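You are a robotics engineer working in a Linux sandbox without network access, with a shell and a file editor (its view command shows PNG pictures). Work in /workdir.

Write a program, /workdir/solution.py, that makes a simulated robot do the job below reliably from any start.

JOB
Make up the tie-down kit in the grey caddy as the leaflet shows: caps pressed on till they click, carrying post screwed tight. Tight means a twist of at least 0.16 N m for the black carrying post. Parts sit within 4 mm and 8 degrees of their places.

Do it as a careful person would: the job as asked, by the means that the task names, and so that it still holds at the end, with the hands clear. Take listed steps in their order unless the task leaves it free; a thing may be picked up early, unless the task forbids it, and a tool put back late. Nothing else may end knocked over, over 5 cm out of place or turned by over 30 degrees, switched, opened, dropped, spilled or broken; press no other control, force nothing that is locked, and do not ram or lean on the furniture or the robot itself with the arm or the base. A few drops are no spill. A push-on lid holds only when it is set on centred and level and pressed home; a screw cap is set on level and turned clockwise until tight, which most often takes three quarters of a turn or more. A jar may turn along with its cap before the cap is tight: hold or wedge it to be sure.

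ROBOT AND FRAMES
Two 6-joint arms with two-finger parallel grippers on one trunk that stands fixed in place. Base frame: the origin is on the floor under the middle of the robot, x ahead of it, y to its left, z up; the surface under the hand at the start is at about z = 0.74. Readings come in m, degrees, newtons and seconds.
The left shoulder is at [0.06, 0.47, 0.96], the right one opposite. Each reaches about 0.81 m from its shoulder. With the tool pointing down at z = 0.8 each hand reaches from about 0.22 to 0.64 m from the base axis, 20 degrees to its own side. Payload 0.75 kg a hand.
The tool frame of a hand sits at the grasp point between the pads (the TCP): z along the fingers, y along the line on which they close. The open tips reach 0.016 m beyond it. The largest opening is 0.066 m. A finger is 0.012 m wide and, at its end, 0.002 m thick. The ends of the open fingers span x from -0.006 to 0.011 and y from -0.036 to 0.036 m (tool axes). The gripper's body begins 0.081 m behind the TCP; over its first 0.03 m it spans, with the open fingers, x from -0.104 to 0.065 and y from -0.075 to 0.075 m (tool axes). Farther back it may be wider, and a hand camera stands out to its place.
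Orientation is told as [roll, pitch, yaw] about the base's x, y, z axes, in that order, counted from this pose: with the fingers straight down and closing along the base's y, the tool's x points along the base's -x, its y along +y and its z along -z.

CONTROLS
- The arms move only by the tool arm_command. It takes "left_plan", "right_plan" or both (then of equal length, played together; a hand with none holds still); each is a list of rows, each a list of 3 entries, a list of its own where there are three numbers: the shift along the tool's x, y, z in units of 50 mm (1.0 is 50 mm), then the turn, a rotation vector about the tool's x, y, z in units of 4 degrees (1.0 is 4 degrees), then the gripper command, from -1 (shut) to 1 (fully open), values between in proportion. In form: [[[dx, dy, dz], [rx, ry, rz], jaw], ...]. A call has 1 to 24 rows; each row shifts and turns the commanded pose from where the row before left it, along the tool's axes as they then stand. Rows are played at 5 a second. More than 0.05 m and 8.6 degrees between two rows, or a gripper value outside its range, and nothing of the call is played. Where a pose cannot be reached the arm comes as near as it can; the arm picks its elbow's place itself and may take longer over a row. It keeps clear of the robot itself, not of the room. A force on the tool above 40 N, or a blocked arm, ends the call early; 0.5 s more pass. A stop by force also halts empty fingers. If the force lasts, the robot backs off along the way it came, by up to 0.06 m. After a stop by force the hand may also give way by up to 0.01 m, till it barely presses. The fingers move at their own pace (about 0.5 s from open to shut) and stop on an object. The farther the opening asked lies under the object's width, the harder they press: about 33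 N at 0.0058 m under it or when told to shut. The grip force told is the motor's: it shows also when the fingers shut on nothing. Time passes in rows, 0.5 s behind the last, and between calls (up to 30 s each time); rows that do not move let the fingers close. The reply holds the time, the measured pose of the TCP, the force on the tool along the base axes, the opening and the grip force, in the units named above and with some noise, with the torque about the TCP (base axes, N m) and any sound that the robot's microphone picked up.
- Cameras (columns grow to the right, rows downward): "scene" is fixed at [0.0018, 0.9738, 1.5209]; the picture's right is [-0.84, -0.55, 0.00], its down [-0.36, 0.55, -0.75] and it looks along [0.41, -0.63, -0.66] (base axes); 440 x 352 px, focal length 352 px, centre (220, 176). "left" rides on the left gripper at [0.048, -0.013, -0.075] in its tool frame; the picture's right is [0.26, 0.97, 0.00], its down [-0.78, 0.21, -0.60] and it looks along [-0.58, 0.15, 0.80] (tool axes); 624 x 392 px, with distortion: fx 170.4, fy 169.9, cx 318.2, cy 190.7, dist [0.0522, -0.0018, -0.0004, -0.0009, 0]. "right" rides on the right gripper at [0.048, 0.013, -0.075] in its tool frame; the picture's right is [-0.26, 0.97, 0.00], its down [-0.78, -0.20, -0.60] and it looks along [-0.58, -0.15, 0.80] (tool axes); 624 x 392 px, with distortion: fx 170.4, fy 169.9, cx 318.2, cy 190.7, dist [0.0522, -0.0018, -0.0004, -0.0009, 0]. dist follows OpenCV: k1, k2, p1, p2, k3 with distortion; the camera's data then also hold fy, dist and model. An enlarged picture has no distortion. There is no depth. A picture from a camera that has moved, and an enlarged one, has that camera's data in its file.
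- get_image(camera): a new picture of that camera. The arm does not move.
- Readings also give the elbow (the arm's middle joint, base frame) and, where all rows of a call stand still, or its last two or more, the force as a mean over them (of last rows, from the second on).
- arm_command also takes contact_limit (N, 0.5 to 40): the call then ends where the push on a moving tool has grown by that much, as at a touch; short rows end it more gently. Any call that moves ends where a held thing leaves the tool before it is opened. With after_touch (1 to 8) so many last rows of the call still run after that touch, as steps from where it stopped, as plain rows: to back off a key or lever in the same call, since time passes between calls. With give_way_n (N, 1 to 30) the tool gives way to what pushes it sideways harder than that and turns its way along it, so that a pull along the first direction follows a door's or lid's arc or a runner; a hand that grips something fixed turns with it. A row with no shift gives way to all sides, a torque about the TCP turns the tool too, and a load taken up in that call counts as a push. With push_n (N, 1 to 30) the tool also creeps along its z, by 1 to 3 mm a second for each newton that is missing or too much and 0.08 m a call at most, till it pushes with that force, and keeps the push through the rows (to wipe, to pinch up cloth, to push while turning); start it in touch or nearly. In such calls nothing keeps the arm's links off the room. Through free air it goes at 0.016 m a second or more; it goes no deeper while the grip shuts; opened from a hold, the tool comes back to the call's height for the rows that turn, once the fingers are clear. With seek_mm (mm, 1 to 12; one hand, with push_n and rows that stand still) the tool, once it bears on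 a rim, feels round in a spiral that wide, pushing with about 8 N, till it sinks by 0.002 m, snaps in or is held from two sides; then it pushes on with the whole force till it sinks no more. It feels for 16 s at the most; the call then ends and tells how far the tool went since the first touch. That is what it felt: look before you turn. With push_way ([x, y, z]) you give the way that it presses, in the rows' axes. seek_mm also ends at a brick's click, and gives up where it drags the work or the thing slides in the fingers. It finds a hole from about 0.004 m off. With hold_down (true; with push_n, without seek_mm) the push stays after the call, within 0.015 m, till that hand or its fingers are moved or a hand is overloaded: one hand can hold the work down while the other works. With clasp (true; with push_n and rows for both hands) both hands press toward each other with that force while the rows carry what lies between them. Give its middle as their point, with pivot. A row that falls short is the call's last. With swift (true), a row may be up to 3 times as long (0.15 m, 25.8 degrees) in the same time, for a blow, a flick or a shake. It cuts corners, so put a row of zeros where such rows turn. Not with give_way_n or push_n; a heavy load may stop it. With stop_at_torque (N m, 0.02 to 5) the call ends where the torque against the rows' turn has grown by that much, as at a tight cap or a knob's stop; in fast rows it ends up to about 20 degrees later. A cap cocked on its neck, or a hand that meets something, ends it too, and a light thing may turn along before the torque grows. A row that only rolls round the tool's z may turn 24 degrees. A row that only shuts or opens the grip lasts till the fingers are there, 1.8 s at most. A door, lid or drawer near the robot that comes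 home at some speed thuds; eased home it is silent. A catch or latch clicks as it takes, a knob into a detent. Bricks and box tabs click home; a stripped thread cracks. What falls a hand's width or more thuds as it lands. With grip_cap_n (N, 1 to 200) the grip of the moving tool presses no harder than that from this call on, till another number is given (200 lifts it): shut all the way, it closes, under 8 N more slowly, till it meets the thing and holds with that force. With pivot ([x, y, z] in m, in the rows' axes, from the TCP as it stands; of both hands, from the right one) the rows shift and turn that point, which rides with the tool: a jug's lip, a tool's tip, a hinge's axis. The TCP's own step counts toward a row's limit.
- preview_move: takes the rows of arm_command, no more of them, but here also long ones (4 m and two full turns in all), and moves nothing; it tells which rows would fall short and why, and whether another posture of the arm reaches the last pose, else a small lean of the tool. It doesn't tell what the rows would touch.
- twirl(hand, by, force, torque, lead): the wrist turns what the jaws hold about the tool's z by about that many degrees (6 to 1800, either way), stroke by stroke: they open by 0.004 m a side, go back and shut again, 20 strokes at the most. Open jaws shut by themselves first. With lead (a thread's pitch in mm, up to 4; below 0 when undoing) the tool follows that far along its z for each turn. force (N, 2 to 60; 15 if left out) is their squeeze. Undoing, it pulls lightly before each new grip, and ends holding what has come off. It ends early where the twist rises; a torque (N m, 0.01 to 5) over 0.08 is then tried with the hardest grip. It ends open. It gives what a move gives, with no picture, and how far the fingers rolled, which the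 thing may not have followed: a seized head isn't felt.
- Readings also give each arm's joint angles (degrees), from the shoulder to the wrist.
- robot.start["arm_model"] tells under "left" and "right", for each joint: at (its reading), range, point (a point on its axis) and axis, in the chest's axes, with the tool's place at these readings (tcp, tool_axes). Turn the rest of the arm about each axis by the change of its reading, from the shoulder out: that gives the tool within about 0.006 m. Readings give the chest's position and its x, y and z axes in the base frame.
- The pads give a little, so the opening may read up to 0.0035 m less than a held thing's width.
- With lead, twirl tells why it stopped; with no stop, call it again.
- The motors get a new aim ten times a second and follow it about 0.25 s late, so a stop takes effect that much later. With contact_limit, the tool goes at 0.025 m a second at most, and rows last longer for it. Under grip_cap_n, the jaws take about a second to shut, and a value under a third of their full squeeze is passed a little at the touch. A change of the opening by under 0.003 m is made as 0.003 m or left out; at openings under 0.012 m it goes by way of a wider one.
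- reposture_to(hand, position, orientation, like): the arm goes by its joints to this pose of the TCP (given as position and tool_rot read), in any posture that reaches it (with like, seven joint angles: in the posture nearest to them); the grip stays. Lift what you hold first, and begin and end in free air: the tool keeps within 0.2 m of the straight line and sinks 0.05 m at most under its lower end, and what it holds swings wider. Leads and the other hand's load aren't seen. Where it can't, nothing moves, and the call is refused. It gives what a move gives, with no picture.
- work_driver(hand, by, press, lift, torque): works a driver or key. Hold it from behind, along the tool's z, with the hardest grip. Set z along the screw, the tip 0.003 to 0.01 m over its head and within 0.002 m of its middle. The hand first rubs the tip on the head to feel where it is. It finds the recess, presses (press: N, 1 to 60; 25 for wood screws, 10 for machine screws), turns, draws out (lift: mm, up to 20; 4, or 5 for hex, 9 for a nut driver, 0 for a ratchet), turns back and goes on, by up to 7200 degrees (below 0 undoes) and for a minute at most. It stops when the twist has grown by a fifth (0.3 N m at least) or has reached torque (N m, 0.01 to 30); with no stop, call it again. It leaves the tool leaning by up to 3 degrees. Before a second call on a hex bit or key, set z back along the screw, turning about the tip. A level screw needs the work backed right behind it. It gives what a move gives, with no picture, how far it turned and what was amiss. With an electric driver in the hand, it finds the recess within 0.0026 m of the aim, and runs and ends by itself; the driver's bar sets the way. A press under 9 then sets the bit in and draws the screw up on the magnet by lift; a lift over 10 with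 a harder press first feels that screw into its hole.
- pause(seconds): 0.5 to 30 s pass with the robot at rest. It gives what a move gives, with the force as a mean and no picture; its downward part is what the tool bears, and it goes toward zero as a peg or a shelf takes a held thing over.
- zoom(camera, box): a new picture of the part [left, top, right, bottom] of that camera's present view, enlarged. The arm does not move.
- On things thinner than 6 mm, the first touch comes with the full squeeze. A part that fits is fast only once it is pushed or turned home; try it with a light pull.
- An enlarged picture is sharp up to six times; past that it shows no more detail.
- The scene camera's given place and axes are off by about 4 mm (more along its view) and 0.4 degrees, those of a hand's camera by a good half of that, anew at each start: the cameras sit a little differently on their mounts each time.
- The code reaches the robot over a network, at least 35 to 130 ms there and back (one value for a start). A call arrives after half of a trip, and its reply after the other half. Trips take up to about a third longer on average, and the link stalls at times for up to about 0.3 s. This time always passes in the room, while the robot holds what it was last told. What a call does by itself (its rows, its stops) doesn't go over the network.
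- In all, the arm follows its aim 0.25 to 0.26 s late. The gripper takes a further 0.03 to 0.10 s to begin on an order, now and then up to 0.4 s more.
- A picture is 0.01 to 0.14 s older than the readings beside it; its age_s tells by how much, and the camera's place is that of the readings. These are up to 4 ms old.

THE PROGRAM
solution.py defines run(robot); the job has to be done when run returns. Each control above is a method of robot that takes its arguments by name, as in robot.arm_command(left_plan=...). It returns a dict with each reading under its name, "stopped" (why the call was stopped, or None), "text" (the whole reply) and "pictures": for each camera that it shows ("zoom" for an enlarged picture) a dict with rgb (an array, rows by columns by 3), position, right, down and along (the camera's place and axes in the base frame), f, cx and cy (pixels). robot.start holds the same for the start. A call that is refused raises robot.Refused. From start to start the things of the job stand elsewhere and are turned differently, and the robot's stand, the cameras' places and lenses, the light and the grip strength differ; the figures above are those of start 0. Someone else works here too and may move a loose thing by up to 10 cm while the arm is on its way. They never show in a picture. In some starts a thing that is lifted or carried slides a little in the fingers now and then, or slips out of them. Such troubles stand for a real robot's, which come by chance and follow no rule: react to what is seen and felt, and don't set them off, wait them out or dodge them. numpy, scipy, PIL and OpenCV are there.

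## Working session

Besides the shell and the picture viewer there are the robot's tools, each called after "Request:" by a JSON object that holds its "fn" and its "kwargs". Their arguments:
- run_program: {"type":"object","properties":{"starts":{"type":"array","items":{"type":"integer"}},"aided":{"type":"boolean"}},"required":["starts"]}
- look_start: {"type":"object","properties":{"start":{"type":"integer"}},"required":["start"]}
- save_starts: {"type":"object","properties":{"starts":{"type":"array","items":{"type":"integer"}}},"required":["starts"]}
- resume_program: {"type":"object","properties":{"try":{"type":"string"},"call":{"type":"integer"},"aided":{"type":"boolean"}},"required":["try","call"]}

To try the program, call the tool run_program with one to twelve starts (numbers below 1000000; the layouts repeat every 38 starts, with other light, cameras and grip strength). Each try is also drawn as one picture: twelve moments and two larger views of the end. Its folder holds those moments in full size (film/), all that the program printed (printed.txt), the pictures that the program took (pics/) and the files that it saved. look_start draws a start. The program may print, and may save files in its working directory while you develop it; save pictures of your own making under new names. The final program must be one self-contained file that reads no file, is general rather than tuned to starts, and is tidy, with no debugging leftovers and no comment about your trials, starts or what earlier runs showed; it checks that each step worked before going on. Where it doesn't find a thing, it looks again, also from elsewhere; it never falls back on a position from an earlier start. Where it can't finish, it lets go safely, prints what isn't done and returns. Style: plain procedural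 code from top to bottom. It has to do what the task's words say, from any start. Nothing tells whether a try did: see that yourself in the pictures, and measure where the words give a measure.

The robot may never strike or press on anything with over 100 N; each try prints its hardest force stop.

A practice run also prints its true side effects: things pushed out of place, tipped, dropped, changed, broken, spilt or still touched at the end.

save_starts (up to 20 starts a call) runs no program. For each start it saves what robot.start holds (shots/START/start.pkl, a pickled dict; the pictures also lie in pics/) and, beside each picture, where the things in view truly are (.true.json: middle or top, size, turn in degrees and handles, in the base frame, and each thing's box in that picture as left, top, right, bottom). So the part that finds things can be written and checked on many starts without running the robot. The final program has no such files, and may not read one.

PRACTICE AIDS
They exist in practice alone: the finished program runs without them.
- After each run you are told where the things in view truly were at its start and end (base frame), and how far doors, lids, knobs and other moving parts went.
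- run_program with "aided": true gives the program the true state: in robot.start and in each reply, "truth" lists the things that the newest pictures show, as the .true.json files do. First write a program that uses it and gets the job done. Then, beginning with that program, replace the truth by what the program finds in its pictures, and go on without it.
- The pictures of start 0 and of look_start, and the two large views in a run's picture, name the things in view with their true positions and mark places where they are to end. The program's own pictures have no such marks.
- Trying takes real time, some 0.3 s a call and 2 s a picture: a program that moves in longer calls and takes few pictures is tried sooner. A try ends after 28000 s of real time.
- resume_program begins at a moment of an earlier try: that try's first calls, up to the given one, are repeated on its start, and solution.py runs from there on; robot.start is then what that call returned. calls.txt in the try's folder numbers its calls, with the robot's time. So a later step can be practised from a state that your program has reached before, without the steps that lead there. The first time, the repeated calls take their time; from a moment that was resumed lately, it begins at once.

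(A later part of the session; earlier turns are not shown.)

View /workdir/v/a.png

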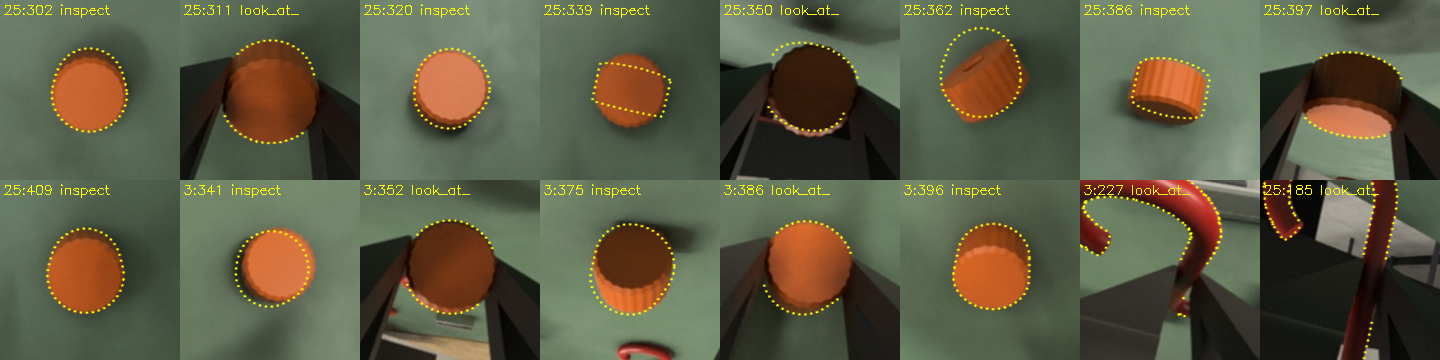

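```bash
cd /workdir && wc -l src/*.py && cat src/10_geom.py src/20_models.py
```

```text
   93 src/10_geom.py
  129 src/20_models.py
  165 src/30_vision.py
  199 src/40_arm.py
  494 src/50_see.py
  216 src/60_plan.py
  183 src/70_do.py
  132 src/75_take.py
  207 src/80_put.py
  125 src/90_run.py
 1943 total
"""Make up the tie-down kit in the grey caddy, in the order of the leaflet.

Lengths are metres and angles radians; a pose is a 4 x 4 matrix. The hand
cameras are matched against edge models of the caddy and of the parts. That
corrects the arms' readings, and it shows where a held part is over its seat.
"""
from contextlib import suppress
from functools import cache

import cv2
import numpy as np
from scipy.spatial.transform import Rotation

MM = 0.001
DEG = np.pi / 180
TABLE = 0.74
OPEN = 0.066
HANDS = ("left", "right")
SIDE = {"left": 1, "right": -1}
inv = np.linalg.inv
norm = np.linalg.norm


# ---------------------------------------------------------------- poses

def shift(x, y, z):
    T = np.eye(4)
    T[:3, 3] = x, y, z
    return T


def spin(axis, angle):
    """A turn about the x (0), y (1) or z (2) axis; an array of angles gives an array of poses."""
    T = np.tile(np.eye(4), np.shape(angle) + (1, 1))
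    i, j = (axis + 1) % 3, (axis + 2) % 3
    T[..., i, i] = T[..., j, j] = np.cos(angle)
    T[..., j, i] = np.sin(angle)
    T[..., i, j] = -np.sin(angle)
    return T


def flat(x, y, z, yaw):
    return shift(x, y, z) @ spin(2, yaw)


def raised(T, height):
    return shift(0, 0, height) @ T


def nudge(d):
    """The pose of a shift and a rotation vector."""
    T = shift(*d[:3])
    T[:3, :3] = cv2.Rodrigues(np.array(d[3:], float))[0]
    return T


def offset(A, B):
    """The shift and the rotation vector that lead from pose A to pose B, in A's axes."""
    D = inv(A) @ B
    return np.r_[D[:3, 3], Rotation.from_matrix(D[:3, :3]).as_rotvec()]


def adjoint(T):
    """Carries a small motion given in the frame T over into the frame that T is given in."""
    A = np.zeros((6, 6))
    A[:3, :3] = A[3:, 3:] = T[:3, :3]
    A[:3, 3:] = np.cross(T[:3, 3], T[:3, :3].T).T
    return A


def apply(T, points):
    return points @ T[:3, :3].T + T[:3, 3]


def placed(poses, points):
    return points @ np.swapaxes(poses[..., :3, :3], -1, -2) + poses[..., None, :3, 3]


def apart(A, B):
    return norm(A[:2, 3] - B[:2, 3])


def wrap(angle):
    return (angle + np.pi) % (2 * np.pi) - np.pi


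def spread(mm, degrees):
    """Six standard deviations, of a shift and of a turn."""
    return np.r_[np.ones(3) * mm * MM, np.ones(3) * degrees * DEG]


DOWN = spin(1, np.pi)

# ---------------------------------------------------------------- shapes (drawn in mm)

def ring(x, y, z, r, n=32, phase=0.0):
    a = np.arange(n) * 2 * np.pi / n + phase
    return np.stack([x + r * np.cos(a), y + r * np.sin(a), np.full(n, z)], 1) * MM


def rect(x, y, z, half_x, half_y):
    return np.array([[x + i * half_x, y + j * half_y, z] for i, j in ((-1, -1), (1, -1), (1, 1), (-1, 1))]) * MM


def prism(top, foot=0.0):
    return np.vstack([top, top * [1, 1, 0] + [0, 0, foot * MM]])


def lathe(profile, n=40, phase=0.0):
    return np.vstack([ring(0, 0, z, r, n, phase) for z, r in profile])


def marks(step, on_top=(), round_side=(), strokes=()):
    """Points on edges, their directions and the way they face; the pattern's own tone lies to their left.

    Loops are closed and face up or outward; a stroke is given by its two ends and the way it faces.
    """
    strokes = [np.array(stroke) * MM for stroke in strokes]
    for n, loop in enumerate([*on_top, *round_side]):
        strokes += [(a, b, [0, 0, 1] if n < len(on_top) else (a + b) * [1, 1, 0]) for a, b in zip(loop, np.roll(loop, -1, 0))]
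    found = []
    for a, b, facing in strokes:
        count = max(1, round(norm(b - a) / (step * MM)))
        found += [(a + (b - a) * (i + 0.5) / count, (b - a) / norm(b - a), facing / norm(facing)) for i in range(count)]
    return np.array(found).reshape(-1, 3, 3).transpose(1, 0, 2)


def hook_solids():
    """A wire that runs round the small eye, along the bar and round the big loop."""
    eye = np.linspace(343 * DEG, np.pi / 2 - BAR_ANGLE, 14)
    loop = np.linspace(-np.pi / 2 - BAR_ANGLE, 117 * DEG, 16)
    around = np.arange(12) * np.pi / 6
    cuts = []
    for x, r, angles, sign in ((-34, 10, eye, 1), (25.5, 18, loop, -1)):
        for a in angles:
            reach = r + sign * 3.9 * np.cos(around)
            cuts.append(np.stack([x + reach * np.cos(a), reach * np.sin(a), 4 + 3.9 * np.sin(around)], 1) * MM)
    return [np.vstack(pair) for pair in zip(cuts, cuts[1:])]


def guard_strokes():
    """A guard's side looks dark only from well in front. Then its foot is the outline, else its top."""
    foot = np.array([(21, 21, 0), (-21, 21, 0), (-21, 17, 0), (17, 17, 0), (17, -21, 0), (21, -21, 0)])
    strokes = []
    for a, b in zip(foot, np.roll(foot, -1, 0)):
        outward = np.cross(b - a, [0, 0, 1]) / norm(b - a)
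        strokes += [(a + [0, 0, 44.6], b + [0, 0, 44.6], [0, 0, 0.45] - outward), (a, b, outward - [0, 0, 0.06])]
    return strokes


def finger_solids(gap):
    """Both fingers in the tool frame: first the two tips, then their roots."""
    cuts = [(15.5, -1, 9, 0, 1.2), (-27, -15.8, 17.8, 4, 19.4), (-42, -22, 27, 5, 27), (-68, -17, 24, 5, 27)]
    return [np.array([(x, side * (gap / MM / 2 + y), z) for z, x0, x1, y0, y1 in piece
                      for x in (x0, x1) for y in (y0, y1)]) * MM
            for piece in (cuts[:2], cuts[1:]) for side in (-1, 1)]


BAR_ANGLE = np.arcsin(28 / 59.5)
FLOOR = 8
CORNERS = ((1, 1), (-1, 1), (-1, -1), (1, -1))
RIBS = (-78, -26, 26, 78)
POST_LENGTH = 102
RIM = 25.4
RIBS_AND_PEGS = ([rect(x, -47, 22, 10.6, 1.2) for x in RIBS]
                 + [ring(x - 33.9, 62, 28, 4.6, 12) for x in (-54, 54)]
                 + [ring(x + 25.5, 62, 27.4, 12.4, 24) for x in (-54, 54)])
CADDY_TOPS = (RIBS_AND_PEGS + [rect(136 * i, 76 * j, 22.5, 12.6, 12.6) for i, j in CORNERS]
              + [ring(x, 0, 69.2, 3.7, 12) for x in (-95, 95)] + [ring(0, 0, 12, 17.8), ring(0, 0, 24.4, 3, 8)])
SPINDLES = [ring(x, 0, 59, 5.7, 12) for x in (-95, 95)]
CADDY_WALLS = [rect(158 * i, 0, RIM, 2, 100) for i in (-1, 1)] + [rect(0, 98 * j, RIM, 160, 2) for j in (-1, 1)]
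GUARD_TOPS = rect(0, 18.7, 45, 20.5, 1.8), rect(18.7, 0, 45, 1.8, 20.5)
COIL = [lathe([(0, 26.6), (0.5, 27), (24.3, 27), (24.8, 26.6)])]
SOLIDS = {
    "caddy": [prism(top) for top in CADDY_TOPS + SPINDLES + CADDY_WALLS + [rect(0, 0, FLOOR, 160, 100)]],
    "buckle": [prism(rect(0, 0, 14, 17, 23))],
    "lever": [prism(rect(0, -4, 12.5, 13, 17), 4)],
    "hook": hook_solids(),
    "blue": COIL,
    "yellow": COIL,
    "cap": [lathe([(0, 15), (14.5, 15)])],
    "guard": [np.vstack([prism(rect(0, 19, 44.3, 21, 2)), GUARD_TOPS[0]]), np.vstack([prism(rect(19, 0, 44.3, 2, 21)), GUARD_TOPS[1]])],
    "guard top": [prism(top, 44.6) for top in GUARD_TOPS],
    "post": [lathe([(0, 17.6), (5.2, 17.6)]), lathe([(5, 8.2), (75, 8)], 20), lathe([(75, 8), (81.5, 12.3)], 20),
             lathe([(81, 15), (83, 19.8), (98, 19.8), (POST_LENGTH, 15.8)], 8, np.pi / 8)],
}

POINTS = {kind: np.vstack(solids) for kind, solids in SOLIDS.items()}
MIDDLES = {kind: (points.min(0) + points.max(0)) / 2 for kind, points in POINTS.items()}

# What is matched against pictures: the outline of some solids, and marked edges.
PATTERNS = {kind: (solids, marks(1)) for kind, solids in SOLIDS.items()}
PATTERNS["caddy"] = [], marks(3.5, CADDY_TOPS + [rect(0, 0, RIM, 160.2, 100.2), rect(0, 0, RIM, 155.9, 95.9)[::-1]])
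PATTERNS["buckle"] = [], marks(1.5, [rect(x, 0, 13.7, 1.7, 22.8) for x in (-15.1, 15.1)] + [rect(0, 20.4, 6.5, 12, 2.1)])
PATTERNS["lever"] = [], marks(0.7, strokes=[
    ((13.1, -20, 13.7), (13.1, 11, 13.7), (0, 0, 1)), ((-13.1, 11, 13.7), (-13.1, -20, 13.7), (0, 0, 1)),
    ((11, 12.7, 12.5), (-11, 12.7, 12.5), (0, -1, 0)), ((-11, -21, 4), (11, -21, 4), (0, -1, 0.3)),
    ((-11, -21, 12.5), (11, -21, 12.5), (0, 1, 0)), ((11, 10.3, 5.5), (-11, 10.3, 5.5), (0, 1, 0.3))])
PATTERNS["guard"] = [], marks(0.6, strokes=guard_strokes())
PATTERNS["finger"] = finger_solids(OPEN)[:2], marks(1)
PATTERNS["blue"] = PATTERNS["yellow"] = COIL, marks(
    1.2, [ring(0, 0, 25, 9.1, 64)[::-1]], [ring(0, 0, 17.2, 27.2, 64)[::-1], ring(0, 0, 9.8, 27.2, 64)])
CADDY_POINTS = PATTERNS["caddy"][1][0]

# How each kind may lie on the table (the first is the way it goes in), and the turns that leave it the same.
LYING_POST = shift(-POST_LENGTH / 2 * MM, 0, 18 * MM) @ spin(1, np.pi / 2)
RESTS = {kind: [np.eye(4)] for kind in SOLIDS}
RESTS["post"].append(LYING_POST)
ROUND = ("blue", "yellow", "cap")
PLAIN = ("buckle", "guard", "post")
FLIPS = {kind: shift(0, 0, 2 * MIDDLES[kind][2]) @ spin(1, np.pi) for kind in ("buckle", "hook", "cap")}
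TIPPING = {"buckle": 55, "hook": 65, "blue": 48, "yellow": 48, "cap": 45, "guard": 14, "post": 12}

# The leaflet's steps: each part and its place in the caddy's frame.
SEATS = ([("buckle", flat(x * MM, -62 * MM, FLOOR * MM, 0)) for x in RIBS]
         + [("hook", flat(x * MM, 62 * MM, (FLOOR + z) * MM, 0)) for z in (0, 8) for x in (-54, 54)]
         + [(kind, flat(x * MM, 0, (FLOOR + z) * MM, 0))
            for kind, z in (("blue", 0), ("yellow", 25), ("cap", 50)) for x in (-95, 95)]
         + [("guard", flat(133.5 * i * MM, 73.5 * j * MM, FLOOR * MM, n * np.pi / 2))
            for n, (i, j) in enumerate(CORNERS)]
         + [("post", flat(0, 0, 14.5 * MM, 0))])
```

```bash
cd /workdir && cat src/30_vision.py src/40_arm.py
```

```text
# ---------------------------------------------------------------- fitting a shape to a picture

def pixels(pic, X):
    """Where points given in the camera's frame show in the picture."""
    return X[..., :2] / np.maximum(X[..., 2:], 0.002) * pic["f"] + [pic["cx"] - 0.5, pic["cy"] - 0.5]


def sample(image, u):
    """The image's values at an array of places."""
    places = u.reshape(-1, u.shape[-2], 2).astype(np.float32)
    values = cv2.remap(image, places[..., 0], places[..., 1], cv2.INTER_LINEAR, borderMode=cv2.BORDER_REPLICATE)
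    return values.reshape(u.shape[:-1] + image.shape[2:])


def tone(kind, rgb):
    """A number for each colour that is higher on a thing of this kind than around it, by about 1."""
    r, g, b = np.moveaxis(np.log(rgb + 12), -1, 0)
    if kind in ("caddy", "buckle"):
        return (r + g + b) * 2.0
    if kind in ("hook", "cap"):
        return (r - g) * 2.5
    if kind == "lever":
        return -g * 1.2
    if kind == "guard top":
        return (r - g) * 4.0
    if kind == "guard":
        return (r - g) * 12.0 - g * 3.0
    if kind == "blue":
        return (b - r) * 3.0
    if kind == "yellow":
        return (r - b) * 2.0
    return -g * 2.5


def blank(pic):
    return np.zeros(pic["rgb"].shape[:2], np.uint8)


def paint(pic, mask, solids, T):
    """Adds the shadow that solids at the pose T (camera frame) throw in the picture to a mask."""
    for solid in solids:
        X = apply(T, solid)
        if X[:, 2].max() > 0.01:
            hull = cv2.convexHull(np.clip(pixels(pic, X), -8000, 8000).astype(np.float32))
            cv2.fillConvexPoly(mask, np.round(hull * 8).astype(np.int32), 1, shift=3)
    return mask


def grown(mask, by):
    return cv2.dilate(mask, cv2.getStructuringElement(cv2.MORPH_ELLIPSE, (2 * by + 1, 2 * by + 1)))


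def outline(pic, solids, T, step):
    """Points on the outline of the solids as the camera sees them, and their outward normals."""
    points, normals, hulls = [], [], []
    for solid in solids:
        X = apply(T, solid)
        u = pixels(pic, X)
        a = cv2.convexHull(u.astype(np.float32), returnPoints=False)[:, 0]
        b = np.roll(a, -1)
        length = norm(u[b] - u[a], axis=1) + 1e-9
        n = (u[b] - u[a])[:, ::-1] * [1, -1] / length[:, None]
        hulls.append((n, (n * u[a]).sum(1)))
        run = np.r_[0, np.cumsum(length)]
        at = np.arange(step / 2, min(run[-1], 4000), step)
        e = np.searchsorted(run, at) - 1
        t = (at - run[e]) / length[e]
        t = t * X[a[e], 2] / (t * X[a[e], 2] + (1 - t) * X[b[e], 2])
        points.append(solid[a[e]] + (solid[b[e]] - solid[a[e]]) * t[:, None])
        normals.append(n[e])
    points, normals = np.vstack(points), np.vstack(normals)
    beside = pixels(pic, apply(T, points)) + 1.5 * normals
    free = np.all([(beside @ n.T - c).max(1) > 0 for n, c in hulls], 0)
    return points[free], normals[free]


def edges(pic, pattern, T, cover):
    """The edge points of a pattern that are in plain view: model points, pixels and normals."""
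    solids, marked = pattern
    sight = inv(T)[:3, 3] - marked[0]
    points, ways, _ = marked[:, (sight * marked[2]).sum(1) > 0.2 * norm(sight, axis=1)]
    n = (pixels(pic, apply(T, points + ways * 1e-4)) - pixels(pic, apply(T, points)))[:, ::-1] * [-1, 1]
    n /= norm(n, axis=1)[:, None] + 1e-12
    if solids:
        points, n = map(np.vstack, zip((points, n), outline(pic, solids, T, 3.0)))
    u = pixels(pic, apply(T, points))
    rows, columns = cover.shape
    ok = (u > 3).all(1) & (u < [columns - 4, rows - 4]).all(1) & (apply(T, points)[:, 2] > 0.02)
    ok[ok] = cover[tuple(np.round(u[ok, ::-1]).astype(int).T)] == 0
    return points[ok], u[ok], n[ok]


def edge_peaks(pic, kind, u, n, reach):
    """Along each normal, the offsets that were tried and how much each looks like this kind's edge."""
    s = np.arange(-reach - 2, reach + 2.01, 0.5)
    colour = sample(pic["smooth"], u[:, None] + n[:, None] * s[:, None])
    slope = norm(colour[:, 2:] - colour[:, :-2], axis=2)
    before, here, after = slope[:, 2:-4], slope[:, 3:-3], slope[:, 4:-2]
    level = tone(kind, colour)
    contrast = np.clip(level[:, 1:-7] - level[:, 7:-1], 0, 1)
    peak = (here >= before) & (here > after) & (contrast > 0.2)
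    between = 0.25 * (after - before) / np.maximum(2 * here - before - after, 1e-6)
    return s[4:-4] + np.clip(between, -0.25, 0.25), contrast * peak * np.minimum(here / 12, 1)


def fit(pic, kind, T, cover, sigma, reaches=(6, 4, 2.5, 2), frame=np.eye(4), pattern=None):
    """Refines a pose (camera frame) on the picture's edges.

    sigma says how far the pose may stray, along and about the axes of frame (model frame).
    Returns the pose, the share of the visible edge that was found, and the information matrix.
    """
    start, bias = T, 0.0
    prior = np.zeros((7, 7))
    prior[:6, :6] = adjoint(inv(frame)) / sigma[:, None]
    prior[6, 6] = 1 / 0.3
    for reach in reaches:
        points, u, n = edges(pic, pattern or PATTERNS[kind], T, cover)
        if len(points) < 15:
            return T, 0.0, np.zeros((6, 6))
        s, strength = edge_peaks(pic, kind, u, n, reach)
        pull = 0.3 * min(1, np.sqrt(150 / len(points))) * 2 / max(reach, 2) / 0.3
        for width in reach * np.array([0.7, 0.5, 0.35, 0.3]):
            X = apply(T, points)
            miss = s - ((pixels(pic, X) - u) * n).sum(1)[:, None] - bias
            share = strength * np.exp(-0.5 * (miss / width) ** 2)
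            weight = share.sum(1) / (share.sum(1) + 0.25) * strength.max(1)
            error = (share * miss).sum(1) / (share.sum(1) + 1e-9)
            g = np.c_[n, -(n * X[:, :2]).sum(1) / X[:, 2]] * (pic["f"] / X[:, 2:]) @ T[:3, :3]
            J = np.c_[g, np.cross(points, g), np.ones(len(g))]
            info = J.T @ (J * (weight * pull ** 2)[:, None])
            strayed = np.r_[offset(start, T), bias]
            d = np.linalg.solve(info + prior.T @ prior, J.T @ (error * weight) * pull ** 2 - prior.T @ prior @ strayed)
            T, bias = T @ nudge(d[:6]), bias + d[6]
    found = np.minimum(1, 2 * (strength * (np.abs(miss) < 1)).max(1)).mean()
    return T, found, info[:6, :6]


def grid(step, *spans):
    """Shifts on a grid; each span is a direction with the least and the most way along it."""
    ways = np.meshgrid(*[np.arange(least, most + step / 2, step) for _, least, most in spans])
    return sum(way.reshape(-1, 1) * span[0] for way, span in zip(ways, spans))


def scan(pic, kind, poses, shifts, cover, blur):
    """Gives each pose the shift (camera frame) that lays its edges best on the picture's; returns them, the best first."""
    level = cv2.GaussianBlur(tone(kind, pic["smooth"]), (0, 0), blur) * blur
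    slopes = np.dstack(np.gradient(level)[::-1]) * (cover == 0)[..., None]
    slopes = cv2.copyMakeBorder(slopes.astype(np.float32), 1, 1, 1, 1, cv2.BORDER_CONSTANT)
    results = []
    for T in poses:
        points, _, n = edges(pic, PATTERNS[kind], T, blank(pic))
        some = slice(None, None, len(n) // 200 + 1)
        scores = np.zeros(1)
        if len(n):
            u = pixels(pic, apply(T, points[some]) + shifts[:, None])
            scores = np.clip(-(sample(slopes, u + 1) * n[some]).sum(2), -0.15, 0.22).sum(1) / (len(n[some]) + 10)
        results.append((scores.max(), shift(*shifts[scores.argmax()]) @ T))
    return [T for _, T in sorted(results, key=lambda result: -result[0])]


def rays(pic, u):
    """The lines of sight through pixels, in the camera's frame."""
    xy = (u + 0.5 - [pic["cx"], pic["cy"]]) / pic["f"]
    return np.concatenate([xy, np.ones(xy.shape[:-1] + (1,))], -1)


# ---------------------------------------------------------------- the arms

UPPER_ARM, FOREARM, HAND = np.hypot(0.3, 0.05955), 0.3, 0.1997
CRANK = np.arctan2(0.05955, 0.3)
LIMITS = np.array([[-150, 150], [-60, 69.3], [26, 168], [-80, 80], [10, 123], [-172, 172]]) * DEG
LAG_GAIN = np.array([0.1, 0.3, 0.1, 0.1, 0.25, 0.1])

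cell = {}
arms = {hand: {} for hand in HANDS}


class Trouble(Exception):
    """A step has failed; it may be tried again."""


def shoulder(hand):
    return np.array([0.06, 0.47 * SIDE[hand], 0.96])


def forward(hand, q):
    """The tool's pose, as the motors read it, for joint angles."""
    q = np.moveaxis(q, -1, 0)
    return (shift(*shoulder(hand)) @ spin(2, q[0]) @ spin(1, q[1] + CRANK) @ shift(0, 0, UPPER_ARM)
            @ spin(1, q[2] - CRANK) @ shift(0, 0, FOREARM) @ spin(2, q[3]) @ spin(1, q[4]) @ spin(2, q[5])
            @ shift(0, 0, HAND))


def backward(hand, T):
    """The joint angles for one or many poses; out of reach, the elbow comes out straight."""
    x, y, z = np.moveaxis(T[..., :3, 3] - HAND * T[..., :3, 2] - shoulder(hand), -1, 0)
    waist, far, slope = np.arctan2(y, x), np.sqrt(x * x + y * y + z * z), np.arctan2(np.hypot(x, y), z)
    upper = slope - np.arccos(np.clip((UPPER_ARM ** 2 + far ** 2 - FOREARM ** 2) / (2 * UPPER_ARM * far), -1, 1))
    fore = slope + np.arccos(np.clip((FOREARM ** 2 + far ** 2 - UPPER_ARM ** 2) / (2 * FOREARM * far), -1, 1))
    M = spin(1, -fore) @ spin(2, -waist) @ T
    return np.stack([waist, upper - CRANK, fore - upper + CRANK, np.arctan2(M[..., 1, 2], M[..., 0, 2]),
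                     np.arccos(np.clip(M[..., 2, 2], -1, 1)), np.arctan2(M[..., 2, 1], -M[..., 2, 0])], -1)


def true_tool(hand, q, errors=None):
    """Where the tool truly is. An arm's errors are a shift of its base, six joint offsets and a tool offset."""
    e = arms[hand]["errors"] if errors is None else errors
    return shift(*e[:3]) @ forward(hand, q + e[3:9]) @ nudge(e[9:])


def joints_for(hand, T):
    e = arms[hand]["errors"]
    return backward(hand, shift(*-e[:3]) @ T @ inv(nudge(e[9:]))) - e[3:9]


def tool(hand):
    return true_tool(hand, arms[hand]["q"])


def leeway(q):
    """The angle by which the joints keep within their limits."""
    return np.minimum(q - LIMITS[:, 0], LIMITS[:, 1] - q).min(-1)


def within_limits(q):
    return np.clip(q, LIMITS[:, 0] - 0.6 * DEG, LIMITS[:, 1] + 0.6 * DEG)


def take_readings(reply):
    cell["heard"] += reply.get("heard", "")
    for hand in HANDS:
        if hand + "_position" in reply:
            T = shift(*reply[hand + "_position"])
            T[:3, :3] = Rotation.from_euler("xyz", reply[hand + "_tool_rot"], degrees=True).as_matrix()
            arms[hand].update(q=backward(hand, T @ DOWN), gap=reply[hand + "_finger_gap"],
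                              borne=reply[hand + "_force"][2], twist=reply[hand + "_ft_torque"][2])
    return reply


def resync(hand, q=None):
    """Commands joint angles outright, by default those that the arm has, so that the command is known again."""
    q = arms[hand]["aim"] = arms[hand]["q"] if q is None else q
    T = forward(hand, q)
    like = np.insert(q * [-SIDE[hand], 1, 1, -SIDE[hand], 1, -SIDE[hand]], 2, 0) / DEG
    angles = Rotation.from_matrix((T @ DOWN)[:3, :3]).as_euler("xyz", degrees=True)
    with suppress(cell["robot"].Refused):
        take_readings(cell["robot"].reposture_to(hand=hand, position=list(T[:3, 3]), orientation=list(angles), like=list(like)))


def command(hand, aims, **options):
    """Plays a list of commanded joint angles as rows. Returns why that was stopped, or None."""
    arm, rows = arms[hand], []
    jaw = float(np.clip(2 * arm["asked"] / OPEN - 1, -1, 1))
    for aim in aims:
        whole = offset(forward(hand, arm["aim"]), forward(hand, aim))
        pieces = int(max(norm(whole[:3]) / 0.048, norm(whole[3:]) / (8.3 * DEG))) + 1
        poses = forward(hand, np.linspace(arm["aim"], aim, pieces + 1))
        rows += [[list(step[:3] / 0.05), list(step[3:] / (4 * DEG)), jaw] for step in map(offset, poses, poses[1:])]
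        arm["aim"] = aim
    for first in range(0, len(rows), 24):
        stopped = take_readings(cell["robot"].arm_command(**{hand + "_plan": rows[first:first + 24]}, **options))["stopped"]
        if stopped:
            resync(hand)
            return stopped
    return None


def lag(hand, q):
    """Reading minus command for joints that come to rest after a move backward (row 0) and forward (row 1)."""
    reach = norm(apply(forward(hand, q), np.array([0, 0, -0.1]))[:2] - shoulder(hand)[:2])
    usual = [[0.15, 0.3 + 4.9 * reach, 0.75, 0.1, 0.25, 0.2], [-0.15, 1.55 * reach - 0.45, -0.1, -0.05, -0.2, -0.2]]
    return np.array(usual) * DEG + arms[hand]["lag"]


def follow(hand, path, gap=None, **options):
    """Leads the joints through a list of angles, with each command ahead by what friction and weight take off it.

    Only a stop that the options ask for may end it sooner without Trouble.
    """
    arm = arms[hand]
    arm["asked"] = arm["asked"] if gap is None else gap
    start = reached = arm["q"]
    aims, ways = [], np.zeros(6, int)
    for q in within_limits(np.array(path)):
        moving = np.abs(q - reached) > 0.06 * DEG
        ways = np.where(moving, q > reached, ways)
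        reached = np.where(moving, q, reached)
        aims.append(np.where(reached != start, q - lag(hand, q)[ways, range(6)], arm["aim"]))
    stopped = command(hand, aims, **options)
    if stopped and (not options or "left the tool" in stopped):
        raise Trouble(f"the {hand} arm was {stopped}")
    if not options:
        surprise = arm["q"] - arm["aim"] - lag(hand, arm["q"])[ways, range(6)]
        arm["lag"][ways, range(6)] += LAG_GAIN * np.clip(surprise, -0.5 * DEG, 0.5 * DEG) * (reached != start)


def eased(length):
    """Fractions of a way that takes this many rows at full speed, with a soft start and a soft end."""
    n = int(length * 1.3) + 2
    speed = np.minimum(1, np.minimum(np.arange(n) + 1, (n - np.arange(n) - 0.6) * 0.7) / 2)
    return np.cumsum(speed) / speed.sum()


def line(hand, A, B, step=0.03):
    """Joint angles along the straight way between two poses of the tool."""
    d = offset(A, B)
    fractions = eased(max(norm(d[:3]) / step, norm(d[3:]) / (7 * DEG)))
    return list(joints_for(hand, np.array([A @ nudge(d * t) for t in fractions])))


def sweep(hand, a, b):
    """Joint angles along the even way between two postures."""
    far = norm(forward(hand, a)[:3, 3] - forward(hand, b)[:3, 3])
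    return [a + (b - a) * t for t in eased(max(far / 0.035, np.abs(b - a).max() / (7.5 * DEG)))]


def move(hand, goal, gap=None, step=0.03, **options):
    follow(hand, line(hand, tool(hand), goal, step), gap, **options)


def align(hand, goal, within):
    """Moves to a pose a little lower, and puts the tool right again while the readings show it too far aside."""
    move(hand, goal, step=0.008)
    for _ in range(2):
        if apart(tool(hand), goal) > within:
            move(hand, raised(goal, min(0, tool(hand)[2, 3] - goal[2, 3]) - 0.5 * MM))


def lower(hand, goal):
    """Goes straight down to a pose, or till something bears the tool."""
    for _ in range(8):
        before = tool(hand)[2, 3] - goal[2, 3]
        move(hand, raised(goal, max(0, before - 0.02)), step=0.005, contact_limit=12)
        after = tool(hand)[2, 3] - goal[2, 3]
        if after < 1.5 * MM or after > before - 2 * MM:
            break


def roll(hand, angle, pace):
    """Turns only the last joint, to this angle and by so much a row."""
    q = arms[hand]["q"]
    follow(hand, [np.r_[q[:5], a] for a in np.linspace(q[5], angle, int(abs(angle - q[5]) / pace) + 2)[1:]])


def wind(hand, rows, pace, **options):
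    """Pushes lightly with the shut hand while it rolls clockwise by so much a row. Returns whether nothing stopped it."""
    plan = [[[0, 0, 0], [0, 0, pace / (4 * DEG)], -1]] * rows
    return not take_readings(cell["robot"].arm_command(**{hand + "_plan": plan}, push_n=8, **options))["stopped"]


def bear_down(hand, touch):
    """Presses down ever harder, till a snap is heard; each step also takes back what the joints have given sideways."""
    arm = arms[hand]
    for _ in range(30):
        if "snap" in cell["heard"] or arm["borne"] > 36 or tool(hand)[2, 3] < touch[2, 3] - 10 * MM:
            return
        goal = raised(touch, tool(hand)[2, 3] - touch[2, 3] - 1.2 * MM)
        if command(hand, [arm["aim"] + 0.8 * (joints_for(hand, goal) - arm["q"])]):
            return


def stay(hand, rows=1, gap=None):
    """Lets the arm come to rest, or the fingers move."""
    follow(hand, [arms[hand]["q"]] * rows, gap)
```

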